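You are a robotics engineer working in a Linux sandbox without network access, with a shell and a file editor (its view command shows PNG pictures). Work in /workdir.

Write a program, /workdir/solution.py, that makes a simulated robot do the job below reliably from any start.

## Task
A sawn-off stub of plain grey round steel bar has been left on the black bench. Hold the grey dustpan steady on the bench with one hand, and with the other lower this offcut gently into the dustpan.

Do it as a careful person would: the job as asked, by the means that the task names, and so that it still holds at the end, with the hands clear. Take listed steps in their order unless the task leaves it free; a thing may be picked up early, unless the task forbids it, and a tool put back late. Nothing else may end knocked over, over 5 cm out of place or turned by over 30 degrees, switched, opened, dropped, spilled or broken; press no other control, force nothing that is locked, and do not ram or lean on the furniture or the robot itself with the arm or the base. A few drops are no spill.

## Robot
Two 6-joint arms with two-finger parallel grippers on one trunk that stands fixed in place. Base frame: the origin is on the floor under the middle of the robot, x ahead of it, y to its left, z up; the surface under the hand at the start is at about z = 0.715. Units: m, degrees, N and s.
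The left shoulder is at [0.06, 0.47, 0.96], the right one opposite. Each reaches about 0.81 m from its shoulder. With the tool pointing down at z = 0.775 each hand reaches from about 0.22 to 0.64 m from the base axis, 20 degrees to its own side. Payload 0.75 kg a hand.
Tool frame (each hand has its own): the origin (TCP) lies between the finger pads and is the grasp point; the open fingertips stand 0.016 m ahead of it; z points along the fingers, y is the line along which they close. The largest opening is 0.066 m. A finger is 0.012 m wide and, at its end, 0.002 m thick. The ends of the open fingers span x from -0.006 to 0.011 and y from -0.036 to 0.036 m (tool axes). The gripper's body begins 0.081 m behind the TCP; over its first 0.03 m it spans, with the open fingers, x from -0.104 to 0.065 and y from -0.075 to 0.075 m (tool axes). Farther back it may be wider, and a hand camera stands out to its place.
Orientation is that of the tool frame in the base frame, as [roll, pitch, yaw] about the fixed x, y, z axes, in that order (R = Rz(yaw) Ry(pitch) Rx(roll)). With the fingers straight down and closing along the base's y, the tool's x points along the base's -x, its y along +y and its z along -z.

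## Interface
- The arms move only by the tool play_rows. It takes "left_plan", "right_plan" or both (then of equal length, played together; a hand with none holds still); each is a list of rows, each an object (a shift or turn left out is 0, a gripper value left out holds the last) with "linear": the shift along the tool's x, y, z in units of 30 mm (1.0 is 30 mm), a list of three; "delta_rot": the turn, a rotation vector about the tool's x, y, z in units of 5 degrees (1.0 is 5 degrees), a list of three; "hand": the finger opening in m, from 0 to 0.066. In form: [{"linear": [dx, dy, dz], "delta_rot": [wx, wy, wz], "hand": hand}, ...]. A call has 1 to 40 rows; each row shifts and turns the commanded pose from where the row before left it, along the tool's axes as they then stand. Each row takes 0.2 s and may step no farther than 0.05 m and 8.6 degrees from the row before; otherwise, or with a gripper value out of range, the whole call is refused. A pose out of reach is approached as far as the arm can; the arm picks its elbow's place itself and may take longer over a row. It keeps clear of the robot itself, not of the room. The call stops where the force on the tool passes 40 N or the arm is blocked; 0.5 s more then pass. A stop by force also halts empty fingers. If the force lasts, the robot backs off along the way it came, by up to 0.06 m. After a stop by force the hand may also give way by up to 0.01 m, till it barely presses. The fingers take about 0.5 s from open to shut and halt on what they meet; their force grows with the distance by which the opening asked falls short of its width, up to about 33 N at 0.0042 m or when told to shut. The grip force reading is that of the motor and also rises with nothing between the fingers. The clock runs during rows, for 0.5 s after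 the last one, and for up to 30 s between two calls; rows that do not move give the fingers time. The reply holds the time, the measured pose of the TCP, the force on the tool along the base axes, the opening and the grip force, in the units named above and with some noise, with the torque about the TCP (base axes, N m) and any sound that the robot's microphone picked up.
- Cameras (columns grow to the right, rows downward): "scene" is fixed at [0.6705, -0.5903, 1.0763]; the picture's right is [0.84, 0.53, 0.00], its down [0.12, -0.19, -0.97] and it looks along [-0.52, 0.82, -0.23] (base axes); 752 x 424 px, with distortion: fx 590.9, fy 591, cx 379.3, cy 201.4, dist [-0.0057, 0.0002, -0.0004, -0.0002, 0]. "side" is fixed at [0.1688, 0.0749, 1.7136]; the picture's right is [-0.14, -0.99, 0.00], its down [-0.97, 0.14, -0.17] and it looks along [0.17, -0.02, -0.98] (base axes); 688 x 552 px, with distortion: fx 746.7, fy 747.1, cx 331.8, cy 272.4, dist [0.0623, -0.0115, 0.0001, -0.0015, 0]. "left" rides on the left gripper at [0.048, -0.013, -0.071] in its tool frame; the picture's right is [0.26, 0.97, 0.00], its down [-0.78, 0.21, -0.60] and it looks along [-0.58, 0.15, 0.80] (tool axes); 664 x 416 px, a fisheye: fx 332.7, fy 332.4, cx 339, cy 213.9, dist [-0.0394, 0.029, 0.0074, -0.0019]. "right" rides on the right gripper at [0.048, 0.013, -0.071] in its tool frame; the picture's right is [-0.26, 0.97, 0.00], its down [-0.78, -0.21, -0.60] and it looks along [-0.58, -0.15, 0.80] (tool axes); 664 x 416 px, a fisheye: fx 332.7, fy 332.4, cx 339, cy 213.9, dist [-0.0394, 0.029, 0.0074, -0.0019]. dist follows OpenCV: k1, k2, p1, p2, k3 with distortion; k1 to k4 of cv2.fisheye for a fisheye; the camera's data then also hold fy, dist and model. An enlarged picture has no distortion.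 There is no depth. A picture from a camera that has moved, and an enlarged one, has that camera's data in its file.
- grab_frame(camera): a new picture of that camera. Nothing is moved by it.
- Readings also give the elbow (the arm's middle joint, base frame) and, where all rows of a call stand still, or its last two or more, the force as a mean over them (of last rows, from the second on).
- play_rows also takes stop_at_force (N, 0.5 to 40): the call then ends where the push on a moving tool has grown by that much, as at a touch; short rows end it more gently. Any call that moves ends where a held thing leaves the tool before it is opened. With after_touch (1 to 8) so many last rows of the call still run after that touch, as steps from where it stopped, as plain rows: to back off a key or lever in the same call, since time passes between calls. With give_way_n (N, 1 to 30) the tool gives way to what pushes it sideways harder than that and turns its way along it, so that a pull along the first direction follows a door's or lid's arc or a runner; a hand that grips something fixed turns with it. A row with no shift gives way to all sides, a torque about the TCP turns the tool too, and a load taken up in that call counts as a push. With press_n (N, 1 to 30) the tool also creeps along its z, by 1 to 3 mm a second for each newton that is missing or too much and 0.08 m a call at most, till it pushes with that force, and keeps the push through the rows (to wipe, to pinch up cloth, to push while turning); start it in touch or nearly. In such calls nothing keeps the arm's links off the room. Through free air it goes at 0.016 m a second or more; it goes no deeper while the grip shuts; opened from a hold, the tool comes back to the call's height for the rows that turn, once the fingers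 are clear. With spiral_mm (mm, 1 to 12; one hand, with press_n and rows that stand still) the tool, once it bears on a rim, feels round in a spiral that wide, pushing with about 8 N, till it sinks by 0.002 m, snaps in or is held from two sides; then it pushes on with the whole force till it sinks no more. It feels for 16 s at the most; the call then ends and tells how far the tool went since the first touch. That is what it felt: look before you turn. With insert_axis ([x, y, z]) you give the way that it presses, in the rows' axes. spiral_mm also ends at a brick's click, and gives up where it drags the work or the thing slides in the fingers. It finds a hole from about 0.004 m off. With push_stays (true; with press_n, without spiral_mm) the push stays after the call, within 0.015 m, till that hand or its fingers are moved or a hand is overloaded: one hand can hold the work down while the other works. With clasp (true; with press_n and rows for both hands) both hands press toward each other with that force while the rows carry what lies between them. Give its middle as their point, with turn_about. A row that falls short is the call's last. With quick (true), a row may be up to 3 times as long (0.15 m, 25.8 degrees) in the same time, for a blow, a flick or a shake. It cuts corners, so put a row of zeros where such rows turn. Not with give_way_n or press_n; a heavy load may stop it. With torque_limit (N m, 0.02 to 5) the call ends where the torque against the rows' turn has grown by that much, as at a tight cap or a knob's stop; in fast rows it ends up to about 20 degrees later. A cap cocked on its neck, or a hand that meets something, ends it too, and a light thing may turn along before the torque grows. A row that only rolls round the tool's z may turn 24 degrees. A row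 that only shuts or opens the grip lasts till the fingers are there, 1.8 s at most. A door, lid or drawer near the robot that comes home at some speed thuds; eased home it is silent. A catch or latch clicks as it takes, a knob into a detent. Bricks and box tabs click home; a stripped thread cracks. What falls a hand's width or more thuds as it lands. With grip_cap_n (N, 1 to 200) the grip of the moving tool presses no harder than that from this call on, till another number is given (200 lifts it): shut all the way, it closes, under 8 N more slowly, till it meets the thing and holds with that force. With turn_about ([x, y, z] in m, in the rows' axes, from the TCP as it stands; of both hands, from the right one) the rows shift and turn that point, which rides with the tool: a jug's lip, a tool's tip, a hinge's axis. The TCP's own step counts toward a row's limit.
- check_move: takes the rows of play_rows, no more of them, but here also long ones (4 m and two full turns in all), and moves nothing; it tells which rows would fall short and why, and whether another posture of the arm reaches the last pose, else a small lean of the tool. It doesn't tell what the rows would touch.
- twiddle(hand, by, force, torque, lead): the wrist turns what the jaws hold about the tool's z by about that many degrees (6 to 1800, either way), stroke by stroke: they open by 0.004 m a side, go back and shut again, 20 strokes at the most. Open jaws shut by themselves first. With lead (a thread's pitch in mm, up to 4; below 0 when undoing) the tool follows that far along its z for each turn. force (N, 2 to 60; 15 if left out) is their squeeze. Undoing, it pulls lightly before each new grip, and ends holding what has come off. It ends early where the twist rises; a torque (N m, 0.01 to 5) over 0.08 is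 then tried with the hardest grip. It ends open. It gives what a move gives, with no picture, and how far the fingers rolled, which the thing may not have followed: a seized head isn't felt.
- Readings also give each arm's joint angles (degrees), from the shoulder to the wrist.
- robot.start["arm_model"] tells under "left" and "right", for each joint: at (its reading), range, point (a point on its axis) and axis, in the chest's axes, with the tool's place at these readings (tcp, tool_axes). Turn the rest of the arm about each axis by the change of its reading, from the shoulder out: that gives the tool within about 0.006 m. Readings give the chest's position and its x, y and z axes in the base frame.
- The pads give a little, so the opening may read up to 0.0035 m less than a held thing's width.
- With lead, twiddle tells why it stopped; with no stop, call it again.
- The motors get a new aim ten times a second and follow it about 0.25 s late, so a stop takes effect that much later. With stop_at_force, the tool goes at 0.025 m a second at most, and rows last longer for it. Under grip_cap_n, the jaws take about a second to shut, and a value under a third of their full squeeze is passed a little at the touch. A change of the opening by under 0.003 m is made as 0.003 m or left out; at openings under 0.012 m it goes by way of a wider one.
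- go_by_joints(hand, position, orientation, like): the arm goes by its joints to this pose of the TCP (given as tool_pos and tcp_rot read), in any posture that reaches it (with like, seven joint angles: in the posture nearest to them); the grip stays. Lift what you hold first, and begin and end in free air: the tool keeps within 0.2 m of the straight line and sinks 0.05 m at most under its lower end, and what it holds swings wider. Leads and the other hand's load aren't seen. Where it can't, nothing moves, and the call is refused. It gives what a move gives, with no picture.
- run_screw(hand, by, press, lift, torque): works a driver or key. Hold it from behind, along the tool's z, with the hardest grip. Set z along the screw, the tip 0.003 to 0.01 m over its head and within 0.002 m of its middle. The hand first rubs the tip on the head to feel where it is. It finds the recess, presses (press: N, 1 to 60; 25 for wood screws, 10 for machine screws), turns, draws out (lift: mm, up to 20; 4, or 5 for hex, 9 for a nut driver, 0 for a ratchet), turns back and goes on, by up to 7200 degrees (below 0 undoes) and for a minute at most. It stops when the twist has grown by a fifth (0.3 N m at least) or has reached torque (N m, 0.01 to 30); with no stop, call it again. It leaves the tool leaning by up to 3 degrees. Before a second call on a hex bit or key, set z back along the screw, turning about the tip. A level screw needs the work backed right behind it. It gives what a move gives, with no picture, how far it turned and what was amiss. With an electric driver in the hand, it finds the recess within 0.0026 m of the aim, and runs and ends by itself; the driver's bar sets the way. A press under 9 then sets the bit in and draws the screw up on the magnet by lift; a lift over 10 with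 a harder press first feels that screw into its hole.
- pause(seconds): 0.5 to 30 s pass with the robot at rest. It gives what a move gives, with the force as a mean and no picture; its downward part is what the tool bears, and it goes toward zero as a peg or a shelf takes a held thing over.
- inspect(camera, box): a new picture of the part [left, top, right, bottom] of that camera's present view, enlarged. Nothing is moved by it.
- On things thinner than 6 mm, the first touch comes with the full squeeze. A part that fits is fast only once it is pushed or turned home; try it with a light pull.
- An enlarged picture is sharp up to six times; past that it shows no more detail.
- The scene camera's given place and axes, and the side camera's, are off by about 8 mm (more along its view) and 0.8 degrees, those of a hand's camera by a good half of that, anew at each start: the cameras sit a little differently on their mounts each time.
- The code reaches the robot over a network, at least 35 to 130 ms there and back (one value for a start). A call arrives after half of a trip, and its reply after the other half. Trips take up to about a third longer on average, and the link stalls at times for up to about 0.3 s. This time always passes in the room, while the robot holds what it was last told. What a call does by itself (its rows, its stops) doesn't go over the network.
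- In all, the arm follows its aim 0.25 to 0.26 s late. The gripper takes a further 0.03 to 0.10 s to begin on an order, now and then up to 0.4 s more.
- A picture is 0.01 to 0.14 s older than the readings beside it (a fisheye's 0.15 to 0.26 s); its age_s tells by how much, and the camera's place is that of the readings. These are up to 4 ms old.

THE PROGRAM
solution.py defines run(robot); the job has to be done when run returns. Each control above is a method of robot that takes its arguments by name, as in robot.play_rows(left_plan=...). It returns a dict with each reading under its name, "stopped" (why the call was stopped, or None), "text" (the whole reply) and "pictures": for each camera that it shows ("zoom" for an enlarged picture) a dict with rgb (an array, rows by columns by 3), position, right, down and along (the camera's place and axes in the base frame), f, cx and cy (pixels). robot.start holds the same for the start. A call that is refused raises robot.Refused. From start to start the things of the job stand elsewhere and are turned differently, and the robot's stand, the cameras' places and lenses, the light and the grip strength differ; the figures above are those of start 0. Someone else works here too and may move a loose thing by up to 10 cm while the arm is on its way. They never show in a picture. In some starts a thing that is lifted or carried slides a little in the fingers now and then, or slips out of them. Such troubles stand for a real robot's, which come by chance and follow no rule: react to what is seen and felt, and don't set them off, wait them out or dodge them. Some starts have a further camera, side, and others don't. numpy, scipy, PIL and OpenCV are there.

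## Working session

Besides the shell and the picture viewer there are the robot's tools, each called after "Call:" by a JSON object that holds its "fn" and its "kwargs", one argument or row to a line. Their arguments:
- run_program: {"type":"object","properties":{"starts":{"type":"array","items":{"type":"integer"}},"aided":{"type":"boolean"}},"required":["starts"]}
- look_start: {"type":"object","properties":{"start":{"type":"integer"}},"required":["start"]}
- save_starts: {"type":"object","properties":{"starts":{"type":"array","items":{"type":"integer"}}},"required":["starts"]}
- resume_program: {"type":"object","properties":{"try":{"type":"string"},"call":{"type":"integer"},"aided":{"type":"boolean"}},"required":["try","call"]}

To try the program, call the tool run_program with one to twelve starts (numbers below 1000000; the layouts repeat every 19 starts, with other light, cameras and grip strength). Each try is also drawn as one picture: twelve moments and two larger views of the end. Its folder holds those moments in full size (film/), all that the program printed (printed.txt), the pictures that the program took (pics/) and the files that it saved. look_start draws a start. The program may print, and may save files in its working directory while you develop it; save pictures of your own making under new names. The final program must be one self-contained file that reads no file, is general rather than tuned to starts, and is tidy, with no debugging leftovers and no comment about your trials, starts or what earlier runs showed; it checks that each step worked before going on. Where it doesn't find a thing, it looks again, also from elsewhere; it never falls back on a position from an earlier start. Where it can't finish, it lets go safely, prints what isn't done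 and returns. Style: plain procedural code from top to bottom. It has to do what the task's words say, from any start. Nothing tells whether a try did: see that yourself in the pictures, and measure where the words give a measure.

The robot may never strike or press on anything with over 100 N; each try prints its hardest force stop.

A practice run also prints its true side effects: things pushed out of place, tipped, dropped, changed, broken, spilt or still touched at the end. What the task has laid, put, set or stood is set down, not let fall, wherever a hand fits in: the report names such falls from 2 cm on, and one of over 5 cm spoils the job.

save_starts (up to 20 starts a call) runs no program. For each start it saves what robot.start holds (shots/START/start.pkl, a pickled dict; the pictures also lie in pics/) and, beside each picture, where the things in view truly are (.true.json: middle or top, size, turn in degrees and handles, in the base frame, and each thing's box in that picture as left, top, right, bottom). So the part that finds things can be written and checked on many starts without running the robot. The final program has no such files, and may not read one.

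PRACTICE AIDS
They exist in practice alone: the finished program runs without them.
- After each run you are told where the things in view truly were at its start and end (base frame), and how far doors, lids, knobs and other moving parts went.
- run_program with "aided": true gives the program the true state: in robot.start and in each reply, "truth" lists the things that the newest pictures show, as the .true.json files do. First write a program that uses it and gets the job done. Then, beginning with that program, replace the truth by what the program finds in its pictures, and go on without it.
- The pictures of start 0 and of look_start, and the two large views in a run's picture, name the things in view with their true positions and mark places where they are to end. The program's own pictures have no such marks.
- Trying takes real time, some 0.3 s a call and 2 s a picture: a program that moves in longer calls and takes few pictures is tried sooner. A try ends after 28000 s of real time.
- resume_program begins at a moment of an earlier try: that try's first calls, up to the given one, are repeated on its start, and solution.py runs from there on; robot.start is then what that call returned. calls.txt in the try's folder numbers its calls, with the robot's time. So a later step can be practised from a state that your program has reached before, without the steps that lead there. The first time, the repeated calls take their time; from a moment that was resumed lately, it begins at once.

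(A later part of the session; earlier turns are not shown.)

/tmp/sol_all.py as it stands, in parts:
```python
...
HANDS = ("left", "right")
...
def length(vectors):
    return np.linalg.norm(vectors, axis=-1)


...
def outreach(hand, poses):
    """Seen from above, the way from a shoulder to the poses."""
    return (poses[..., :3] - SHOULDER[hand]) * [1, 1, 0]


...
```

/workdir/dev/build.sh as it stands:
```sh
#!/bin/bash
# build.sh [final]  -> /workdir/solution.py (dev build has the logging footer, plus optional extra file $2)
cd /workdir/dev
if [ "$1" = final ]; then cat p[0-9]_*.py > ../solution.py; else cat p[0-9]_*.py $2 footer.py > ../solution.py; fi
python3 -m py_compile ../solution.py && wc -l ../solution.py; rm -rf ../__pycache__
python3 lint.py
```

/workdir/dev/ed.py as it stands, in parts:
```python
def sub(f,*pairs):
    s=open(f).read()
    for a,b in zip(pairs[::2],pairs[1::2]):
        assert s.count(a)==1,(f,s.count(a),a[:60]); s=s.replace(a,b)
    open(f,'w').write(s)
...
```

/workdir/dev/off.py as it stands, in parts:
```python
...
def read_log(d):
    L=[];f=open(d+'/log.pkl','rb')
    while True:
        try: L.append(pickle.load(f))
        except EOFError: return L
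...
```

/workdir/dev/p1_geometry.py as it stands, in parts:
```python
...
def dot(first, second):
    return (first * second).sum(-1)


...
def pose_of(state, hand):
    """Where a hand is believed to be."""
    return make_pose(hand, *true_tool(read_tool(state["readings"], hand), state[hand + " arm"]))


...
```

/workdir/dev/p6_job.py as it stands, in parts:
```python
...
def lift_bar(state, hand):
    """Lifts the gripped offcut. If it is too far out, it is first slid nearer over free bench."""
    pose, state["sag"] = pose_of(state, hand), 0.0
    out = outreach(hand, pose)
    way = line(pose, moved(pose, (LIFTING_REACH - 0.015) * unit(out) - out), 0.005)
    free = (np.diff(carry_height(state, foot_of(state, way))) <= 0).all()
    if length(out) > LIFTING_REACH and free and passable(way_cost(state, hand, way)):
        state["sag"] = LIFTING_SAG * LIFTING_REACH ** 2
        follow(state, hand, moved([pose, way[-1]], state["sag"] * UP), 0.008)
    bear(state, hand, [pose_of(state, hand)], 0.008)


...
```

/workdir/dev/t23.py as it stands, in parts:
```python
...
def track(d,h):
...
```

```bash
cd /workdir/dev; cat p1_geometry.py p4_plan.py
```

```text
"""Hold the dustpan on the bench with one hand and lower the steel offcut into it with the other.

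The dustpan and the offcut are found by fitting their outlines to the pictures. The two
grips are chosen together, so that the arms clear each other and whatever stands tall on
the bench. Each hand is steered to its grip by its own camera, and the offcut is let go only
after the dustpan has been felt to bear it. Lengths are in metres, angles in radians.
"""
import itertools

import cv2
import numpy as np
from scipy import ndimage
from scipy.spatial.transform import Rotation

HANDS = ("left", "right")
UP = np.array([0.0, 0.0, 1.0])
BENCH = 0.715
AREA = (0.10, 0.75, -0.60, 0.65)  # x and y limits of the part of the bench that is searched
MAP_CELL = 0.005
TALL_MARGIN = 0.011  # tall things are mapped at least this much too large

# The offcut.
BAR_RADIUS, BAR_LENGTH = 0.0225, 0.060

# The dustpan, from the middle of its footprint, with x running from the handle to the lip.
PAN_BACK, PAN_KNEE, PAN_FLOOR_END, PAN_WALL_END = -0.0463, 0.0065, 0.1243, 0.156
PAN_HALF, PAN_RIM, PAN_FLOOR, PAN_WALL = 0.1225, 0.047, 0.004, 0.0035
HANDLE_ROOT, HANDLE_END = np.array([-0.05, 0.0, 0.042]), np.array([-0.16, 0.0, 0.0523])
HANDLE_RADIUS = 0.0116

# The robot.
OPEN, REACH = 0.066, 0.65
SHOULDER = {"left": np.array([0.06, 0.47, 0.96]), "right": np.array([0.06, -0.47, 0.96])}
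UPPER_ARM, FOREARM, WRIST_TO_TCP = 0.306, 0.300, 0.200
PAD_MIDDLE = np.array([0.004, 0.0, 0.005])
DECK_LOW, DECK_HIGH = np.array([-0.30, -0.60, 0.780]), np.array([0.172, 0.60, 0.834])
ARM_RADII = np.array([0.010, 0.017, 0.024] * 2  # fingers
                     + [0.033, 0.033, 0.036, 0.017, 0.025, 0.033, 0.038, 0.038]  # gripper
                     + [0.044] * 3 + [0.032] * 4 + [0.055] * 2 + [0.035] * 5)  # arm
FINGER_BALLS = 6
STIFFNESS = 2600.0  # of an arm, up and down, in N/m
# With the offcut in it, a hand sags by this much times the square of its reach, and more while
# the shoulder lifts it. Beyond LIFTING_REACH the shoulder can hold and lower it, but not lift it.
SAG, LIFTING_SAG, LIFTING_REACH = 0.03, 0.115, 0.53

# What the pictures are to tell, six values each, and how far off these may be before they have:
# the dustpan (x, y, yaw), the offcut on the bench and in the hand (middle and axis), the shift
# and turn of each camera and of a single picture, and the offsets of each arm's joints.
CAMERA_DOUBT = np.array([0.005, 0.005, 0.011, 0.010, 0.010, 0.010])
ARM_DOUBT = np.radians([1.2, 0.7, 0.8, 2.6, 1.7, 3.0])
DOUBTS = {"pan": np.array([0.012, 0.012, 0.06, 0, 0, 0]),
          "bar": np.array([0.008, 0.008, 0.001, 0.01, 0.01, 0.01]),
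          "load": np.array([0.003, 0.001, 0.003, 0.06, 0.02, 0.06]),
          "picture": np.array([0.0006, 0.0006, 0.001, 0.002, 0.002, 0.003]),
          "scene camera": CAMERA_DOUBT, "side camera": CAMERA_DOUBT,
          "left camera": 0.55 * CAMERA_DOUBT, "right camera": 0.55 * CAMERA_DOUBT,
          "left arm": ARM_DOUBT, "right arm": ARM_DOUBT}
ARM_DRIFT = np.radians([0.2, 0.3, 0.4, 1.2, 0.8, 0.6])  # how the offsets change over a metre's way
LOAD_SAG = np.radians([0.1, 0.3, 0.4, 0.7, 0.7, 0.2])  # and under the offcut's weight
SURE = 1.0  # the support, summed over the views, at which a search ends

# How the job is done. A pose is (x, y, z, heading, pitch, roll); lookouts are the left hand's.
ROOM_LOOKOUT = np.array([0.29, 0.24, 1.04, -0.5, 0.35, 0.0])
LOOKOUTS = np.array([[0.25, 0.20, 1.02, 0.0, -0.17, 0.0], [0.33, 0.36, 1.02, -1.3, 0.0, 0.0],
                     [0.26, 0.12, 0.95, 0.5, -0.1, 0.0]])
WAY_IN = 0.11  # a hand comes to its grip along its fingers from this far back
# For each look on the way in: how far back and how exactly to go next.
APPROACH = ((0.05, 0.003), (0.0, 0.003), (0.0, 0.0015))
CARRY_HEIGHT, CARRY_CLEARANCE = 0.028, 0.02
PAN_SQUEEZE = 12.0  # N
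MOST_STEPS = 12
BARRED = 100.0  # the cost of a pose that must not be taken


# ---------------------------------------------------------------- geometry

def combinations(*values):
    return np.array(list(itertools.product(*values)))


def length(vectors):
    return np.linalg.norm(vectors, axis=-1)


def unit(vectors):
    return vectors / (length(vectors)[..., None] + 1e-12)


def dot(first, second):
    return (first * second).sum(-1)


def turn(vector):
    return cv2.Rodrigues(np.asarray(vector, float))[0]


def turn_vector(matrix):
    return Rotation.from_matrix(matrix).as_rotvec()


def wrap(angle):
    return (angle + np.pi) % (2 * np.pi) - np.pi


def tool_axes(poses):
    """The tool's axes in poses (x, y, z, heading, pitch, roll): the fingers point down with the
    back of the hand toward the heading, and then swing toward it by pitch and aside by roll."""
    angles = np.reshape(poses, (-1, 6))[:, [3, 5, 4]] * [1, 1, -1]
    axes = Rotation.from_euler("ZXY", angles).as_matrix() * [-1, 1, -1]
    return axes.reshape(np.shape(poses)[:-1] + (3, 3))


def make_pose(hand, position, axes):
    heading, roll, pitch = Rotation.from_matrix(axes * [-1, 1, -1]).as_euler("ZXY")
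    return unwound(hand, np.r_[position, heading, -pitch, roll])


def outreach(hand, poses):
    """Seen from above, the way from a shoulder to the poses."""
    return (poses[..., :3] - SHOULDER[hand]) * [1, 1, 0]


def bearing(hand, poses):
    return np.arctan2(outreach(hand, poses)[..., 1], outreach(hand, poses)[..., 0])


def unwound(hand, poses):
    """The poses with their headings within half a turn of the way that the arm points."""
    poses = np.array(poses, float)
    poses[..., 3] = bearing(hand, poses) + wrap(poses[..., 3] - bearing(hand, poses))
    return poses


def moved(poses, shift):
    return poses + np.concatenate([shift, np.zeros_like(shift)], -1)


def backed(poses, distance):
    return moved(poses, -distance * tool_axes(poses)[..., 2])


def from_pan(pan, points):
    """Base coordinates of points in the frame of the dustpan at pan = (x, y, yaw)."""
    return np.asarray(points, float) @ turn(pan[2] * UP).T + [pan[0], pan[1], BENCH]


def to_pan(pan, points):
    return (np.asarray(points, float) - [pan[0], pan[1], BENCH]) @ turn(pan[2] * UP)


def over_pan(pan, points, margin):
    """Whether points lie over the dustpan's floor, this far inside its edges."""
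    x, y, _ = np.moveaxis(to_pan(pan, points), -1, 0)
    return (x > PAN_BACK + margin) & (x < PAN_FLOOR_END - margin) & (np.abs(y) < PAN_HALF - margin)


def wall_height(x):
    return np.interp(x, [PAN_KNEE, PAN_WALL_END], [PAN_RIM, PAN_FLOOR])


def pan_balls(pan):
    """Middles and radii of balls along the dustpan's rim and handle."""
    rim = [(x, side * PAN_HALF, wall_height(x) - 0.004) for side in (-1, 1)
           for x in np.linspace(PAN_BACK, PAN_WALL_END, 16)]
    rim += [(PAN_BACK + x, y, PAN_RIM - 0.004) for x in (0.002, 0.012)
            for y in np.linspace(-0.11, 0.11, 16)]
    handle = np.linspace(HANDLE_ROOT, HANDLE_END, 9)
    return from_pan(pan, np.vstack([rim, handle])), np.repeat([0.004, 0.013], [len(rim), 9])


def rim_gaps(pan, points):
    """Seen from above, how far points are from each ball on the dustpan's rim and handle."""
    middles, radii = pan_balls(pan)
    return length(points[..., None, :2] - middles[:, :2]) - radii


def arm_joints(hand, poses):
    """Places of the elbow and the wrist for poses of the tool."""
    wrist = poses[..., :3] - WRIST_TO_TCP * tool_axes(poses)[..., 2]
    span = length(wrist - SHOULDER[hand])[..., None]
    out = (wrist - SHOULDER[hand]) / span
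    along = (UPPER_ARM ** 2 - FOREARM ** 2 + span ** 2) / (2 * span)
    above = np.sqrt(np.maximum(UPPER_ARM ** 2 - along ** 2, 0.0))
    return SHOULDER[hand] + along * out + above * unit(UP - out[..., 2:] * out), wrist


def shoulder_lift(hand, start, ends):
    """How far the shoulder has to raise the elbow between two poses."""
    return np.maximum(arm_joints(hand, ends)[0][..., 2] - arm_joints(hand, start)[0][2], 0)


def arm_balls(hand, poses, opening=OPEN):
    """Middles of the balls that cover an arm; their radii are ARM_RADII."""
    fingers = [(x, side * (opening / 2 + y), z) for side in (-1, 1)
               for x, y, z in ((0.004, 0.003, 0.006), (0.002, 0.010, -0.020), (0.0, 0.018, -0.050))]
    camera = (0.050, -0.013 * np.sign(SHOULDER[hand][1]), -0.076)
    body = [(0.0, 0.043, -0.088), (0.0, -0.043, -0.088), (0.0, 0.0, -0.098), camera,
            (-0.045, 0.0, -0.120), (-0.085, 0.0, -0.118), (0.0, 0.0, -0.130), (0.0, 0.0, -0.165)]
    tool = np.array(fingers + body) @ np.swapaxes(tool_axes(poses), -1, -2) + poses[..., None, :3]
    elbow, wrist = (joint[..., None, :] for joint in arm_joints(hand, poses))
    steps = np.arange(7)[:, None] / 7
    return np.concatenate([tool, wrist + steps * (elbow - wrist),
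                           elbow + steps * (SHOULDER[hand] - elbow)], -2)


def joint_axes(hand, poses):
    """The directions of the axes of an arm's six joints."""
    elbow, wrist = arm_joints(hand, poses)
    level = unit(np.cross(UP, wrist - SHOULDER[hand]))
    forearm, fingers = unit(wrist - elbow), tool_axes(poses)[..., 2]
    return UP, level, level, forearm, unit(np.cross(forearm, fingers)), fingers


def read_tool(readings, hand):
    """The tool's place and axes as read, and how it shifts and turns with each joint."""
    position = np.array(readings[hand + "_tool_pos"], float)
    axes = Rotation.from_euler("xyz", readings[hand + "_tcp_rot"], degrees=True).as_matrix()
    pose = make_pose(hand, position, axes)
    joints = np.repeat([SHOULDER[hand], *arm_joints(hand, pose)], [2, 1, 3], 0)
    turning = np.array(joint_axes(hand, pose))
    return position, axes, np.cross(turning, position - joints), turning


def true_tool(reading, offsets):
    position, axes, shifting, turning = reading
    return position + offsets @ shifting, turn(offsets @ turning) @ axes


def pose_of(state, hand):
    """Where a hand is believed to be."""
    return make_pose(hand, *true_tool(read_tool(state["readings"], hand), state[hand + " arm"]))


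def opening_of(state, hand):
    return state["readings"][hand + "_gripper_width"]


def is_upright(bar):
    return abs(bar[5]) > 0.7


def half_height(bar):
    return BAR_LENGTH / 2 if is_upright(bar) else BAR_RADIUS


def held_bar(load, position, axes):
    """The middle and the axis of the offcut in a hand at this place."""
    return np.concatenate([position + axes @ load[:3], axes @ unit(load[3:])], -1)


# ---------------------------------------------------------------- choosing poses

def pinch(gap, least, ample):
    """A cost of 0 for an ample gap, rising to 1 at the least one and to BARRED below it."""
    short = np.maximum((ample - gap) / (ample - least), 0)
    return short ** 2 + BARRED * (short > 1)


def degrees_about(first, second, axis):
    return np.degrees(np.arctan2(dot(np.cross(first, second), axis), dot(first, second)))


def joint_cost(hand, poses):
    """How near the poses bring the arm to full stretch, a joint's limit or a straight wrist."""
    elbow, wrist = arm_joints(hand, poses)
    _, _, level, forearm, hinge, fingers = joint_axes(hand, poses)
    bend, roll = degrees_about(forearm, fingers, hinge), degrees_about(level, hinge, forearm)
    spin = degrees_about(hinge, tool_axes(poses)[..., 1], fingers)
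    span = length(wrist - SHOULDER[hand])
    return (pinch(-span, -0.590, -0.550) + pinch(span, 0.14, 0.20)
            + pinch(elbow[..., 2] - SHOULDER[hand][2], 0.055, 0.075)
            + pinch(bend, 12, 25) + pinch(-bend, -120, -110)
            + pinch(-np.abs(roll), -150, -90) + pinch(-np.abs(spin), -167, -145)
            + pinch(-np.degrees(np.abs(poses[..., 3] - bearing(hand, poses))), -170, -155))


def stretch_cost(hand, poses):
    """The cost of holding the offcut far out, where the joints' friction reads as a large force."""
    span = length(arm_joints(hand, poses)[1] - SHOULDER[hand])
    return 1.5 * pinch(-span, -0.59, -0.52)


def ball_gap(middles, radii, others, other_radii):
    squares = ((middles ** 2).sum(-1)[..., None] + (others ** 2).sum(-1) - 2 * middles @ others.T)
    return (np.sqrt(np.abs(squares)) - radii[:, None] - other_radii).min((-1, -2))


def room_cost(room, hand, poses, opening=OPEN, at_pan=False):
    """The cost of poses by the joints and by how near the arm comes to what stands about."""
    balls = arm_balls(hand, poses, opening)
    deck = (length(balls - np.clip(balls, DECK_LOW, DECK_HIGH)) - ARM_RADII).min(-1)
    tall = (map_value(room["tall"], balls) - ARM_RADII).min(-1)
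    low = (balls[..., 2] - ARM_RADII - BENCH)[..., FINGER_BALLS:].min(-1)
    cost = (joint_cost(hand, poses) + pinch(deck, 0.004, 0.03) + pinch(low, 0.035, 0.06)
            + 3 * pinch(tall, -TALL_MARGIN, 0.05) + 20 * pinch(tall, -TALL_MARGIN, 0.02))
    if room["pan found"]:
        first = FINGER_BALLS if at_pan else 0
        gap = ball_gap(balls[..., first:, :], ARM_RADII[first:], *pan_balls(room["pan"]))
        cost = cost + pinch(gap, 0.002, 0.02)
    return cost


def arms_cost(hand, poses, other_pose, other_opening):
    others = arm_balls(other_hand(hand), other_pose, other_opening)
    return 2 * pinch(ball_gap(arm_balls(hand, poses), ARM_RADII, others, ARM_RADII), 0.012, 0.06)


def retry_cost(room, poses):
    """The cost of poses by how much they are like grips that have already failed."""
    return sum(np.exp(-(way_length(poses - failed) / 0.04) ** 2) for failed in room["failed"])


def other_hand(hand):
    return HANDS[hand == "left"]


def pads_at(hand, points, angles):
    """Poses with these angles that bring the middle of the finger pads to the points."""
    poses = unwound(hand, np.concatenate(np.broadcast_arrays(points, angles), -1))
    return moved(poses, -tool_axes(poses) @ PAD_MIDDLE)


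def pan_holds():
    """Ways to hold the dustpan, in its frame: the pads' place, the hand's angles, the thickness
    that is gripped and a cost. The handle comes first; a side wall serves where it can't."""
    holds = []
    for heading, pitch in itertools.product((0, np.pi), np.radians([-30, -15, 0, 15, 30])):
        for share, roll in itertools.product((0.3, 0.55), np.radians([-30, -15, 0, 15, 30])):
            point = HANDLE_ROOT + share * (HANDLE_END - HANDLE_ROOT)
            holds.append([*point, heading, pitch, roll, 2 * HANDLE_RADIUS,
                          0.5 * pitch ** 2 + 2 * roll ** 2 + 0.1 * share])
        for x, side in itertools.product((-0.005, 0.025, 0.055), (-1, 1)):
            holds.append([x, side * (PAN_HALF - PAN_WALL / 2), wall_height(x) - 0.009,
                          heading, pitch, 0, PAN_WALL, 1.0 + 0.5 * pitch ** 2 + 3 * x])
    return np.array(holds)


def hold_pose(hand, pan, holds):
    return pads_at(hand, from_pan(pan, holds[..., :3]), holds[..., 3:6] + [pan[2], 0, 0])


def grip_rise(bar):
    """How far above the offcut's middle the pads take it."""
    return 0.006 if is_upright(bar) else 0.0


def pick_pose(hand, bar, angles):
    """Poses with these angles that take the offcut; along a lying one, with the nearest heading."""
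    angles = np.array(angles, float)
    if not is_upright(bar):
        angles[..., 0] += wrap(2 * (np.arctan2(bar[4], bar[3]) - angles[..., 0])) / 2
    return pads_at(hand, bar[:3] + grip_rise(bar) * UP, angles)


def pick_options(room, hand, pitch):
    """Poses that take the offcut so that it can be set down with this pitch, and their costs.
    A lying offcut leaves only two headings, so the hand may lean a little if it has to."""
    leans = np.radians([0] if is_upright(room["bar"]) else [-18, -9, 0, 9, 18])
    headings = np.radians(np.arange(0, 360, 10 if is_upright(room["bar"]) else 180))
    angles = combinations(headings, leans, 0.8 * leans)
    return (pick_pose(hand, room["bar"], angles + [0, pitch, 0]),
            1.5 * pitch ** 2 + 30 * length(angles[:, 1:]) ** 2)


def place_options(room, hand, pitch):
    """Poses, with this pitch, that set the offcut on the dustpan's floor, and their costs.
    A lying offcut is best laid so that it could roll only toward the side walls."""
    pan, bar = room["pan"], room["bar"]
    height = PAN_FLOOR + grip_rise(bar) + half_height(bar)
    spots = combinations(np.linspace(0.01, 0.07, 5), np.linspace(-0.06, 0.06, 7), [height])
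    angles = combinations(pan[2] + np.radians(np.arange(0, 360, 20)), [pitch], [0])
    off_middle = 0.4 * length((spots[:, :2] - [0.035, 0]) / [0.045, 0.07]) ** 2
    askew = 3 * np.sin(angles[:, 0] - pan[2]) ** 2 * (not is_upright(bar))
    poses = pads_at(hand, from_pan(pan, spots)[:, None], angles)
    return poses.reshape(-1, 6), np.ravel(off_middle[:, None] + askew + stretch_cost(hand, poses))


def approaches(poses):
    """The poses together with those just behind and just above them."""
    behind = [backed(poses, distance) for distance in (0, WAY_IN / 2, WAY_IN)]
    return np.stack(behind + [moved(poses, 0.05 * UP)])


def choose_plan(room, carrier, holds):
    """The cheapest way for one hand to hold the dustpan while the carrier brings the offcut."""
    holder = other_hand(carrier)
    hold_poses = hold_pose(holder, room["pan"], holds)
    ways_in = approaches(hold_poses)[:3]
    bar_gap = ball_gap(arm_balls(holder, hold_poses), ARM_RADII, room["bar"][:3][None], 0.035)
    hold_costs = (holds[:, 7] + pinch(bar_gap, 0.0, 0.03) + retry_cost(room, hold_poses)
                  + room_cost(room, holder, ways_in, at_pan=True).max(0))
    best = {"cost": BARRED}
    for pitch in np.radians([0, 10, -10, 18, -18, 25, 32, 38]):
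        picks, pick_costs = pick_options(room, carrier, pitch)
        places, place_costs = place_options(room, carrier, pitch)
        pick_costs += room_cost(room, carrier, approaches(picks)).max(0) + retry_cost(room, picks)
        place_costs += room_cost(room, carrier, approaches(places)).max(0)
        for k in np.argsort(hold_costs):
            hopeful = hold_costs[k] + pick_costs.min() + place_costs < best["cost"]
            if not hopeful.any():
                break
            ends = places[hopeful]
            near_ends = moved(ends, 0.05 * UP + 0.08 * unit(room["bar"][:3] - ends[:, :3]))
            beside = [arms_cost(carrier, poses, hold_poses[k], holds[k, 6]).max(0) for poses in
                      (approaches(picks), np.concatenate([approaches(ends), [near_ends]]))]
            costs = (hold_costs[k] + (pick_costs + beside[0])[:, None] + place_costs[hopeful]
                     + beside[1] + 0.1 * (picks[:, None, 3] - ends[:, 3]) ** 2
                     + 0.05 * (ends[:, 3] - bearing(carrier, ends)) ** 2)
            i, j = np.unravel_index(costs.argmin(), costs.shape)
            if costs[i, j] < best["cost"]:
                spot = to_pan(room["pan"], ends[j, :3] + tool_axes(ends[j]) @ PAD_MIDDLE)
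                best = {"cost": costs[i, j], "carrier": carrier, "holder": holder, "hold": holds[k],
                        "pick": picks[i, 3:], "spot": spot, "place": ends[j, 3:]}
    return best


def carry_height(room, points):
    """How high over the bench the offcut's foot has to be with its middle over these points."""
    middles, radii = pan_balls(room["pan"])
    gaps = rim_gaps(room["pan"], points)
    tops = middles[:, 2] + radii - BENCH
    over_rim = (tops - np.maximum(gaps - BAR_RADIUS - 0.015, 0)).max(-1)
    over_clutter = 0.04 - np.maximum(map_value(room["clutter"], points) - BAR_RADIUS - 0.01, 0)
    return np.maximum(CARRY_HEIGHT, CARRY_CLEARANCE + np.maximum(over_rim, over_clutter))


def way_length(changes):
    return length(changes * [1, 1, 1, 0.08, 0.15, 0.15])


def route(cost, start, goal, freedom=(1, 1, 1, 4, 1.5, 0)):
    """A cheap way to the goal, found by shifting two corners by less and less. Returns the
    corners with the goal, and the costs of poses along the way."""
    random = np.random.default_rng(0)
    best = np.linspace(start, goal, 4)
    for size in (0.12, 0.09, 0.06, 0.04, 0.02):
        tries = np.repeat(best[None], 60, 0)
        changes = random.normal(size=(59, 2, 6)) + random.normal(size=(59, 1, 6))
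        tries[1:, 1:3] += 0.7 * size * changes * freedom
        legs = np.linspace(tries[:, :-1], tries[:, 1:], 10, axis=2)[:, :, 1:]
        lengths = way_length(np.diff(tries, axis=1))
        costs = cost(legs)
        choice = ((1 + costs.mean(-1)) * lengths).sum(-1).argmin()
        best = tries[choice]
    return best[1:], costs[choice].ravel()


def passable(costs):
    """Whether a way ends free and, though it may start in a tight place, never enters one."""
    return costs[-1] < BARRED and (np.diff((costs >= BARRED).astype(int)) <= 0).all()


def line(start, end, step=0.03):
    """Poses from just after start to end, no more than a row apart."""
    turning = np.abs(end[3:] - start[3:]).sum() / np.radians(7) * min(0.03 / step, 2)
    count = int(max(length(end[:3] - start[:3]) / step, turning)) + 1
    return np.linspace(start, end, count + 1)[1:]
```

```bash
cd /workdir/dev; cat footer.py x_far.py; cat t27.py; cat brief.py; cat t25.py; cat ed.py
```

```text
# ---- dev logging (not in the final file)
import pickle as _pk, time as _tm, traceback as _tb
class _Proxy:
    def __init__(s, robot):
        s.r = robot; s.start = robot.start; s.Refused = robot.Refused
        s.f = open('log.pkl', 'wb'); _pk.dump(('start', {}, robot.start), s.f)
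    def __getattr__(s, n):
        def call(**k):
            try: r = getattr(s.r, n)(**k)
            except s.Refused as e:
                _pk.dump((n, k, str(e)), s.f); s.f.flush(); raise
            _pk.dump((n, k, r), s.f); s.f.flush(); return r
        return call
_run = run
def run(robot):
    _run(_Proxy(robot))

_place_bar = place_bar
_count = [0]
def place_bar(state, plan):
    hand = plan["carrier"]
    _count[0] += 1
    if _count[0] > 1:
        return _place_bar(state, plan) and _count[0] > 2
    lift_bar(state, hand)
    pose = pose_of(state, hand); steps = np.linspace(-.35, .35, 71)
    P = moved(pose, combinations(steps, steps, [0])); P[:, 3] = plan["place"][0] + 0.3
    f = foot_of(state, P)
    c = (way_cost(state, hand, P) + 200 * np.abs(length(outreach(hand, P)) - 0.575) + 100 * np.abs(rim_gaps(state["pan"], f).min(-1) - 0.05)
         + 100 * over_pan(state["pan"], f, -0.04) + 100 * (rim_gaps(state["pan"], f).min(-1) < 0.04))
    carry_bar(state, hand, P[c.argmin()])
    if has_bar(state, hand): lower_bar(state, hand)
    return False
from t23 import *
X=[];Y=[];R=[]
for d in sorted(glob.glob('/workdir/runs/01[457]*')):
    L=read_log(d)
    for o in track(d,'right'):
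        if not .04<o['w']<.05 or o['stop']: continue
        r=L[o['i']][2];p,A,sh,tu=read_tool(r,'right');tau=sh@r['right_wrist_force']+tu@r['right_wrist_torque']
        X.append([*(tau*sh[:,2])[[1,2,3,4]],1,o['F'][2]*length(outreach('right',p))**2]);Y.append(o['lead'][2]*1000);R.append(length(outreach('right',p)))
X=np.array(X);Y=np.array(Y);R=np.array(R)
for cols in([0,1,2,3,4],[0,4],[5,4],[0],[5]):
    w=np.ones(len(Y))
    for _ in range(20): c=np.linalg.lstsq(X[:,cols]*w[:,None],Y*w,rcond=None)[0];e=Y-X[:,cols]@c;w=1/np.sqrt(1+(e/3)**2)
    print(cols,c.round(2),np.percentile(e,[1,5,25,75,95,99]),np.percentile(e[R>.5],[1,5,25,75,95,99]))
# brief.py 'GLOB' : one-line facts per logged (aided) try
from replay import *
import re
for d in sorted(glob.glob('/workdir/runs/'+sys.argv[1]),key=lambda d:(d.split('_')[0],int(re.findall(r'\d+',d)[-1]))):
    L=read_log(d);T={};pz=[];bz=[];bt=[];pt=[];P=[];W=[]
    for i,(n,k,r) in enumerate(L):
        if isinstance(r,str): print('REFUSED',r);continue
        for t in r.get('truth',[]):
            if t['name']=='dustpan': pz.append(t['centre'][2]);pt.append(t['tilt']);P.append(t['centre'][:2]+[t['yaw']])
            if t['name']=='steel blank': bz.append(t['foot_top_z'][0]);bt.append(t['tilt']);B=t['centre']
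        for h in('left','right'):
            if k.get(h+'_plan',[{}])[0].get('hand')==0: W.append('%s%.1f/%.0fN'%(h[0],r[h+'_gripper_width']*1000,r[h+'_grasp_force']))
        if r.get('stopped'): W.append('[%d %s]'%(i,r['stopped'].split(':')[1].split(';')[0]))
        s=[l for l in r.get('text','').split('\n') if re.search('sound|heard|thud|micro',l)]
        if s: W.append('[%d %s]'%(i,s))
    if not P: print(d.split('/')[-1],list(L[0][2]['pictures'])[3:],*W);continue
    a=np.radians(P[-1][2]);e=np.array(B[:2])-P[-1][:2];loc=np.array([e@[np.cos(a),np.sin(a)],e@[-np.sin(a),np.cos(a)]])*1000
    print(d.split('/')[-1],'' if 'side' in L[0][2]['pictures'] else 'NOSIDE','pan dz%.0f t%d'%((max(pz)-pz[0])*1000,max(pt)),(np.array(P[-1])-P[0])*[1000,1000,1],'bar zmax %.0f tmax %d end'%(max(bz)*1000-715,max(bt)),loc.round(),bt[-1],*W)
# true track of the offcut while gripped: t25.py run [lo hi]
from t23 import *
d='/workdir/runs/'+sys.argv[1];L=read_log(d);lo,hi=[int(x) for x in (sys.argv+[0,999])[2:4]]
def truth(i,name):
    for n,k,r in L[i:i+2][::-1]+L[:i][::-1]:
        for t in r.get('truth',[]):
            if t['name']==name: return t
for h in HANDS:
  for o in track(d,h):
    if lo<=o['i']<=hi and .04<o['w']<.05 and (length(o['step'][:2])>.003 or o['step'][2]>=0):
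        b=truth(o['i'],'steel blank');p=true_pan({'dustpan':truth(o['i'],'dustpan')})
        print(o['i'],h[0],'step',(o['step']*1000).round(),'r %.3f'%length(outreach(h,o['m'])),'lead %.0f'%(o['lead'][2]*1000),'F %.0f'%length(o['F']),'foot %.0f'%(b['foot_top_z'][0]*1000-715),'tilt',b['tilt'],'inpan',(to_pan(p,b['centre'])[:2]*1000).round(),'STOP' if o['stop'] else '')
def sub(f,*pairs):
    s=open(f).read()
    for a,b in zip(pairs[::2],pairs[1::2]):
        assert s.count(a)==1,(f,s.count(a),a[:60]); s=s.replace(a,b)
    open(f,'w').write(s)
def setfn(f,name,text):
    import re
    s=open(f).read();m=re.search(r'^def %s\(.*?(?=^def |^# -----|\Z)'%name,s,re.S|re.M);assert m,(f,name)
    s=s[:m.start()]+(text.strip('\n')+'\n\n\n' if text.strip() else '')+s[m.end():];open(f,'w').write(s)
```

```bash
cd /workdir/dev; cat t23.py; cat > t28.py <<'E'
from t23 import *
for d in sorted(glob.glob('/workdir/runs/01[457]*')):
    L=read_log(d)
    for h in HANDS:
        prev=None
        for o in track(d,h):
            if prev is not None and prev['w']>.06 and .04<o['w']<.05:
                r=length(outreach(h,o['m']))
                print(d[-11:],h[0],o['i'],'r %.3f lead %.0f Fz %.1f est %.0f'%(r,o['lead'][2]*1000,o['F'][2],max(0,6-o['F'][2])*r*r/230*1000))
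            prev=o
E
OMP_NUM_THREADS=1 python3 t28.py
```

```text
# commanded vs measured motion of a hand: t23.py run lo hi [hand]
from off import *
def track(d,h):
    L=read_log(d);r0=L[0][2];p,A=read_tool(r0,h)[:2];out=[];T={}
    for i,(n,k,r) in enumerate(L):
        if isinstance(r,str): continue
        for t in r.get('truth',[]): T[t['name']]=t
        if n!='play_rows' or h+'_plan' not in k: continue
        p0=p.copy();zs=[]
        for row in k[h+'_plan']:
            p=p+A@np.array(row.get('linear',[0,0,0]))*.03;A=A@turn(np.radians(np.array(row.get('delta_rot',[0,0,0]))*5.));zs.append(p[2]-p0[2])
        m,B=read_tool(r,h)[:2]
        out.append(dict(i=i,step=p-p0,lead=p-m,m=m,F=np.array(r[h+'_wrist_force']),rot=np.degrees(turn_vector(A@B.T)),zs=np.array(zs),stop=r['stopped'],w=r[h+'_gripper_width'],span=length(arm_joints(h,make_pose(h,m,B))[1]-SHOULDER[h]),t=r['clock'],q=r[h+'_joint angles']))
        if r['stopped']: p,A=m,B
    return out
if __name__=='__main__':
  for o in track('/workdir/runs/'+sys.argv[1],(sys.argv+['right'])[4]):
    if int(sys.argv[2])<=o['i']<=int(sys.argv[3]): print(o['i'],o['t'],'step',(o['step']*1000).round(),'at',(o['m']*1000).round(),'lead',(o['lead']*1000).round(),o['rot'].round(),'F',o['F'].round(),'span %.3f'%o['span'],'STOP' if o['stop'] else '',(o['zs'][:-2]*1000).round() if os.environ.get('Z') else '')
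014_start42 r 37 r 0.305 lead -7 Fz 7.3 est 0
014_start44 r 47 r 0.346 lead -5 Fz 8.1 est 0
014_start47 r 52 r 0.342 lead -2 Fz 0.5 est 3
014_start48 r 42 r 0.385 lead 6 Fz -2.2 est 5
014_start48 r 68 r 0.539 lead -6 Fz 5.2 est 1
014_start50 r 40 r 0.364 lead -6 Fz 8.9 est 0
014_start51 r 38 r 0.243 lead 4 Fz -6.7 est 3
014_start53 r 35 r 0.450 lead -6 Fz 7.2 est 0
014_start58 r 41 r 0.377 lead 5 Fz -6.3 est 8
014_start58 r 56 r 0.373 lead -2 Fz 4.9 est 1
015_start40 r 38 r 0.266 lead 0 Fz -0.3 est 2
015_start40 r 56 r 0.319 lead -1 Fz 4.8 est 1
015_start40 r 73 r 0.381 lead -3 Fz 7.9 est 0
015_start41 r 32 r 0.344 lead -6 Fz 9.8 est 0
015_start41 r 62 r 0.347 lead -6 Fz 8.3 est 0
015_start41 r 79 r 0.469 lead -4 Fz 7.1 est 0
015_start43 r 41 r 0.324 lead -4 Fz 6.6 est 0
015_start45 r 43 r 0.338 lead -4 Fz 4.8 est 1
015_start46 r 49 r 0.366 lead -4 Fz 3.7 est 1
015_start49 r 44 r 0.345 lead 2 Fz -1.9 est 4
015_start52 r 47 r 0.347 lead -2 Fz 2.0 est 2
015_start54 r 41 r 0.329 lead -3 Fz 3.8 est 1
015_start55 r 40 r 0.329 lead 2 Fz -2.0 est 4
015_start56 r 45 r 0.335 lead -4 Fz 6.2 est 0
015_start57 r 42 r 0.501 lead -5 Fz 6.3 est 0
017_start10 r 37 r 0.385 lead -7 Fz 1.7 est 3
017_start10 r 80 r 0.574 lead 18 Fz -5.4 est 16
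017_start10 r 110 r 0.565 lead 17 Fz -3.7 est 13
017_start10 r 133 r 0.570 lead -6 Fz 7.1 est 0
017_start10 r 155 r 0.570 lead -6 Fz 5.8 est 0
017_start10 r 181 r 0.574 lead -7 Fz 5.7 est 0
017_start10 r 204 r 0.567 lead -7 Fz 7.0 est 0
017_start10 r 227 r 0.575 lead -8 Fz 8.4 est 0
017_start10 r 255 r 0.575 lead 18 Fz -3.1 est 13
017_start10 r 283 r 0.579 lead 15 Fz -4.4 est 15
017_start10 r 308 r 0.575 lead -7 Fz 7.4 est 0
017_start12 r 44 r 0.433 lead -7 Fz 8.7 est 0
017_start12 r 86 r 0.581 lead 14 Fz -0.8 est 10
017_start12 r 124 r 0.660 lead -7 Fz 7.0 est 0
/017_start4 r 36 r 0.305 lead -7 Fz 6.9 est 0
/017_start4 r 71 r 0.586 lead -5 Fz 5.3 est 1
/017_start4 r 111 r 0.690 lead 24 Fz -3.1 est 19
/017_start5 r 37 r 0.325 lead -3 Fz 0.8 est 2
/017_start5 r 56 r 0.321 lead -4 Fz 5.8 est 0
/017_start5 r 95 r 0.651 lead 1 Fz 6.4 est 0
```

```bash
cd /workdir/dev; cat > /tmp/e.py <<'E'
import sys; sys.path.insert(0,'/workdir/dev')
from ed import *
sub('p6_job.py','''    pose, state["sag"] = pose_of(state, hand), 0.0
    out = outreach(hand, pose)
    way = line''','''    pose, pull = pose_of(state, hand), 6 - state["readings"][hand + "_wrist_force"][2]
    out = outreach(hand, pose)
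    state["sag"] = max(pull, 0) * dot(out, out) / SHOULDER_STIFFNESS  # it aims high already
    way = line''')
sub('p1_geometry.py','''STIFFNESS = 2600.0  # of an arm, up and down, in N/m
''','''STIFFNESS = 2600.0  # of an arm, up and down, in N/m
SHOULDER_STIFFNESS = 230.0  # in N m a radian
''')
E
python3 /tmp/e.py; ./build.sh
```

```text
1373 ../solution.py
undefined set() unused set() long lines 1
```

Call:
{"fn": "run_program", "kwargs": {
  "starts": [43,39,23,29,31,32,34,37,38],
  "aided": true
}}

```text
start 43: the program ran to its end; ended at 141 s after 81 calls; force stops 0; side effects: none; picture: runs/018_start43/film.png
truly, at the start (base frame, m): dustpan middle [0.318, 0.07, 0.747], turned 93.0 degrees; steel blank middle [0.327, -0.28, 0.745], turned -118.0 degrees; flanged bushing middle [0.545, -0.177, 0.732], turned -90.0 degrees; flanged bushing middle [0.545, -0.228, 0.732], turned -50.0 degrees; pocket tray middle [0.52, -0.253, 0.723], turned -90.0 degrees; flanged bushing middle [0.545, -0.278, 0.732], turned -10.0 degrees
truly, at the end (base frame, m): dustpan middle [0.317, 0.069, 0.747], turned 93.0 degrees; steel blank middle [0.317, 0.134, 0.749], turned -130.0 degrees; pocket tray middle [0.52, -0.253, 0.723], turned -90.0 degrees; flanged bushing middle [0.545, -0.177, 0.732], turned -90.0 degrees; flanged bushing middle [0.545, -0.228, 0.732], turned -50.0 degrees; flanged bushing middle [0.545, -0.278, 0.732], turned -10.0 degrees
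truly, parts that move: bench scale tare button slides from 0 (shut) to 2 (open) mm: -0 at the start, -0 to -0 on the way, -0 at the end; gauge lifting lever turns from 0 (shut) to 60 (open) degrees: 0 at the start, 0 to 0 on the way, 0 at the end; gauge power button slides from 0 (shut) to 3 (open) mm: -0 at the start, -0 to -0 on the way, -0 at the end
Setback: the offcut was not gripped.
Done: the offcut was lowered into the dustpan and is seen there.

start 39: the program ran to its end; ended at 156 s after 89 calls; force stops 0; side effects: none; picture: runs/018_start39/film.png
truly, at the start (base frame, m): dustpan middle [0.355, 0.111, 0.747], turned 72.0 degrees; steel blank middle [0.276, -0.168, 0.745], turned 171.0 degrees; flanged bushing middle [0.545, -0.133, 0.732], turned -90.0 degrees; flanged bushing middle [0.545, -0.184, 0.732], turned -50.0 degrees; pocket tray middle [0.52, -0.209, 0.723], turned -90.0 degrees; flanged bushing middle [0.545, -0.234, 0.732], turned -10.0 degrees; marker pen middle [0.65, -0.199, 0.724], turned -82.0 degrees
truly, at the end (base frame, m): dustpan middle [0.355, 0.109, 0.747], turned 72.0 degrees; steel blank middle [0.365, 0.136, 0.749], turned 113.0 degrees; pocket tray middle [0.52, -0.209, 0.723], turned -90.0 degrees; flanged bushing middle [0.545, -0.184, 0.732], turned -50.0 degrees; flanged bushing middle [0.545, -0.234, 0.732], turned -10.0 degrees; flanged bushing middle [0.545, -0.133, 0.732], turned -90.0 degrees
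Setback: the offcut was not gripped.
Done: the offcut was lowered into the dustpan and is seen there.

start 23: the program ran to its end; ended at 146 s after 85 calls; force stops 0; side effects: none; picture: runs/018_start23/film.png
truly, at the start (base frame, m): dustpan middle [0.352, 0.231, 0.747], turned 176.0 degrees; steel blank middle [0.261, -0.244, 0.745], turned 40.0 degrees; flanged bushing middle [0.464, -0.094, 0.732], turned -90.0 degrees; flanged bushing middle [0.464, -0.145, 0.732], turned -50.0 degrees; pocket tray middle [0.439, -0.17, 0.723], turned -90.0 degrees; flanged bushing middle [0.464, -0.195, 0.732], turned -10.0 degrees; marker pen middle [0.569, -0.16, 0.724], turned -82.0 degrees; hex key middle [0.629, -0.18, 0.717], turned -102.0 degrees
truly, at the end (base frame, m): dustpan middle [0.351, 0.23, 0.747], turned 176.0 degrees; steel blank middle [0.292, 0.174, 0.749], turned 26.0 degrees; pocket tray middle [0.439, -0.17, 0.723], turned -90.0 degrees; flanged bushing middle [0.464, -0.195, 0.732], turned -10.0 degrees; flanged bushing middle [0.464, -0.145, 0.732], turned -50.0 degrees; flanged bushing middle [0.464, -0.094, 0.732], turned -90.0 degrees; bench scale tare button middle [0.408, -0.465, 0.734], slid to -0.0 (shut 0.0, open 0.002); bench scale middle [0.494, -0.41, 0.724], turned -90.0 degrees; marker pen middle [0.569, -0.16, 0.724], turned -82.0 degrees
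truly, parts that move: bench scale tare button slides from 0 (shut) to 2 (open) mm: -0 at the start, -0 to -0 on the way, -0 at the end
Setback: the offcut was not gripped.
Done: the offcut was lowered into the dustpan and is seen there.

start 29: the program ran to its end; ended at 136 s after 78 calls; force stops 0; side effects: none; picture: runs/018_start29/film.png
truly, at the start (base frame, m): dustpan middle [0.382, 0.123, 0.747], turned 112.0 degrees; steel blank middle [0.307, -0.176, 0.745], turned 81.0 degrees; flanged bushing middle [0.479, -0.144, 0.732], turned -90.0 degrees; flanged bushing middle [0.479, -0.195, 0.732], turned -50.0 degrees; pocket tray middle [0.454, -0.22, 0.723], turned -90.0 degrees; flanged bushing middle [0.479, -0.245, 0.732], turned -10.0 degrees; marker pen middle [0.584, -0.21, 0.724], turned -82.0 degrees; hex key middle [0.644, -0.23, 0.717], turned -102.0 degrees
truly, at the end (base frame, m): dustpan middle [0.381, 0.123, 0.747], turned 112.0 degrees; steel blank middle [0.311, 0.14, 0.749], turned 65.0 degrees; pocket tray middle [0.454, -0.22, 0.723], turned -90.0 degrees; flanged bushing middle [0.479, -0.195, 0.732], turned -50.0 degrees; flanged bushing middle [0.479, -0.245, 0.732], turned -10.0 degrees; flanged bushing middle [0.479, -0.144, 0.732], turned -90.0 degrees
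truly, parts that move: bench scale tare button slides from 0 (shut) to 2 (open) mm: -0 at the start, -0 to -0 on the way, -0 at the end
Setback: the offcut was not gripped.
Done: the offcut was lowered into the dustpan and is seen there.

start 31: the program ran to its end; ended at 168 s after 94 calls; force stops 0; side effects: none; picture: runs/018_start31/film.png
truly, at the start (base frame, m): dustpan middle [0.302, 0.17, 0.747], turned 136.0 degrees; steel blank middle [0.257, -0.167, 0.745], turned 64.0 degrees; flanged bushing middle [0.418, -0.144, 0.732], turned -90.0 degrees; drip mat middle [0.655, 0.442, 0.718], its own corners [[0.599, 0.562, 0.72], [0.601, 0.321, 0.718], [0.712, 0.324, 0.718], [0.707, 0.562, 0.72]], 98% lying open; flanged bushing middle [0.418, -0.195, 0.732], turned -50.0 degrees; pocket tray middle [0.393, -0.22, 0.723], turned -90.0 degrees; flanged bushing middle [0.756, 0.374, 0.8], turned -9.0 degrees; flanged bushing middle [0.751, 0.409, 0.783], turned -100.0 degrees; flanged bushing middle [0.418, -0.245, 0.732], turned -10.0 degrees; flanged bushing middle [0.75, 0.344, 0.788], turned 64.0 degrees; flanged bushing middle [0.753, 0.477, 0.784], turned -46.0 degrees; flanged bushing middle [0.75, 0.51, 0.791], turned 144.0 degrees; flanged bushing middle [0.763, 0.436, 0.778], turned -104.0 degrees; flanged bushing middle [0.755, 0.267, 0.799], turned -71.0 degrees; flanged bushing middle [0.761, 0.38, 0.773], turned 23.0 degrees; flanged bushing middle [0.755, 0.296, 0.778], turned 136.0 degrees
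truly, at the end (base frame, m): dustpan middle [0.302, 0.171, 0.747], turned 136.0 degrees; steel blank middle [0.259, 0.161, 0.749], turned -4.0 degrees; pocket tray middle [0.393, -0.22, 0.723], turned -90.0 degrees; flanged bushing middle [0.418, -0.195, 0.732], turned -50.0 degrees; flanged bushing middle [0.418, -0.245, 0.732], turned -10.0 degrees; flanged bushing middle [0.418, -0.144, 0.732], turned -90.0 degrees; marker pen middle [0.523, -0.21, 0.724], turned -82.0 degrees; bench scale middle [0.448, -0.46, 0.724], turned -90.0 degrees; bench scale tare button middle [0.362, -0.515, 0.734], slid to -0.0 (shut 0.0, open 0.002); hex key middle [0.583, -0.23, 0.717], turned -102.0 degrees
truly, parts that move: bench scale tare button slides from 0 (shut) to 2 (open) mm: -0 at the start, -0 to -0 on the way, -0 at the end
Setback: the offcut was not lowered into the dustpan.
Done: the offcut was lowered into the dustpan and is seen there.

start 32: the program ran to its end; ended at 119 s after 69 calls; force stops 0; side effects: none; picture: runs/018_start32/film.png
truly, at the start (base frame, m): dustpan middle [0.355, -0.087, 0.747], turned 128.0 degrees; steel blank middle [0.215, -0.281, 0.745], turned -152.0 degrees; flanged bushing middle [0.217, -0.421, 0.732], turned -135.0 degrees; flanged bushing middle [0.181, -0.457, 0.732], turned -95.0 degrees; pocket tray middle [0.146, -0.457, 0.723], turned -135.0 degrees; flanged bushing middle [0.146, -0.492, 0.732], turned -55.0 degrees; marker pen middle [0.245, -0.542, 0.724], turned -127.0 degrees
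truly, at the end (base frame, m): dustpan middle [0.354, -0.087, 0.747], turned 128.0 degrees; steel blank middle [0.31, -0.085, 0.749], turned 145.0 degrees; flanged bushing middle [0.217, -0.421, 0.732], turned -135.0 degrees; flanged bushing middle [0.181, -0.457, 0.732], turned -95.0 degrees; pocket tray middle [0.146, -0.457, 0.723], turned -135.0 degrees; flanged bushing middle [0.146, -0.492, 0.732], turned -55.0 degrees
Done: the offcut was lowered into the dustpan and is seen there.

start 34: the program ran to its end; ended at 122 s after 68 calls; force stops 0; side effects: none; picture: runs/018_start34/film.png
truly, at the start (base frame, m): dustpan middle [0.42, 0.08, 0.747], turned 80.0 degrees; steel blank middle [0.392, -0.174, 0.745], turned 33.0 degrees; flanged bushing middle [0.517, -0.194, 0.732], turned -90.0 degrees; flanged bushing middle [0.517, -0.245, 0.732], turned -50.0 degrees; pocket tray middle [0.492, -0.27, 0.723], turned -90.0 degrees; flanged bushing middle [0.517, -0.295, 0.732], turned -10.0 degrees; marker pen middle [0.622, -0.26, 0.724], turned -82.0 degrees
truly, at the end (base frame, m): dustpan middle [0.421, 0.08, 0.747], turned 80.0 degrees; steel blank middle [0.401, 0.096, 0.748], turned 24.0 degrees; pocket tray middle [0.492, -0.27, 0.723], turned -90.0 degrees; flanged bushing middle [0.517, -0.194, 0.732], turned -90.0 degrees; flanged bushing middle [0.517, -0.245, 0.732], turned -50.0 degrees; flanged bushing middle [0.517, -0.295, 0.732], turned -10.0 degrees
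truly, parts that move: bench scale tare button slides from 0 (shut) to 2 (open) mm: -0 at the start, -0 to -0 on the way, -0 at the end
Done: the offcut was lowered into the dustpan and is seen there.

start 37: the program ran to its end; ended at 118 s after 70 calls; force stops 0; side effects: none; picture: runs/018_start37/film.png
truly, at the start (base frame, m): dustpan middle [0.445, 0.081, 0.747], turned 131.0 degrees; steel blank middle [0.273, -0.311, 0.745], turned -99.0 degrees; flanged bushing middle [0.549, -0.194, 0.732], turned -90.0 degrees; pocket tray middle [0.524, -0.27, 0.723], turned -90.0 degrees; flanged bushing middle [0.549, -0.245, 0.732], turned -50.0 degrees; flanged bushing middle [0.549, -0.295, 0.732], turned -10.0 degrees
truly, at the end (base frame, m): dustpan middle [0.444, 0.08, 0.747], turned 131.0 degrees; steel blank middle [0.378, 0.086, 0.749], turned -127.0 degrees; pocket tray middle [0.524, -0.27, 0.723], turned -90.0 degrees; flanged bushing middle [0.549, -0.194, 0.732], turned -90.0 degrees; flanged bushing middle [0.549, -0.245, 0.732], turned -50.0 degrees; flanged bushing middle [0.549, -0.295, 0.732], turned -10.0 degrees
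truly, parts that move: bench scale tare button slides from 0 (shut) to 2 (open) mm: -0 at the start, -0 to -0 on the way, -0 at the end
Done: the offcut was lowered into the dustpan and is seen there.

start 38: the program ran to its end; ended at 136 s after 83 calls; force stops 0; side effects: none; picture: runs/018_start38/film.png
truly, at the start (base frame, m): dustpan middle [0.353, 0.185, 0.747], turned -43.0 degrees; steel blank middle [0.346, -0.089, 0.745], turned -3.0 degrees; flanged bushing middle [0.484, -0.144, 0.732], turned -90.0 degrees; flanged bushing middle [0.484, -0.195, 0.732], turned -50.0 degrees; pocket tray middle [0.459, -0.22, 0.723], turned -90.0 degrees; drip mat middle [0.705, 0.442, 0.718], its own corners [[0.649, 0.562, 0.72], [0.651, 0.321, 0.718], [0.762, 0.324, 0.718], [0.757, 0.562, 0.72]], 98% lying open; flanged bushing middle [0.484, -0.245, 0.732], turned -10.0 degrees; flanged bushing middle [0.806, 0.374, 0.8], turned -9.0 degrees; flanged bushing middle [0.801, 0.409, 0.783], turned -100.0 degrees; flanged bushing middle [0.8, 0.344, 0.788], turned 64.0 degrees; flanged bushing middle [0.805, 0.267, 0.799], turned -71.0 degrees
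truly, at the end (base frame, m): dustpan middle [0.352, 0.185, 0.747], turned -43.0 degrees; steel blank middle [0.367, 0.091, 0.749], turned 22.0 degrees; pocket tray middle [0.459, -0.22, 0.723], turned -90.0 degrees; flanged bushing middle [0.484, -0.195, 0.732], turned -50.0 degrees; flanged bushing middle [0.484, -0.245, 0.732], turned -10.0 degrees; flanged bushing middle [0.484, -0.144, 0.732], turned -90.0 degrees
truly, parts that move: bench scale tare button slides from 0 (shut) to 2 (open) mm: -0 at the start, -0 to -0 on the way, -0 at the end
A move was stopped in row 8 (right hand): the held thing left the tool
Setback: the offcut was not lowered into the dustpan.
Done: the offcut was lowered into the dustpan and is seen there.
```

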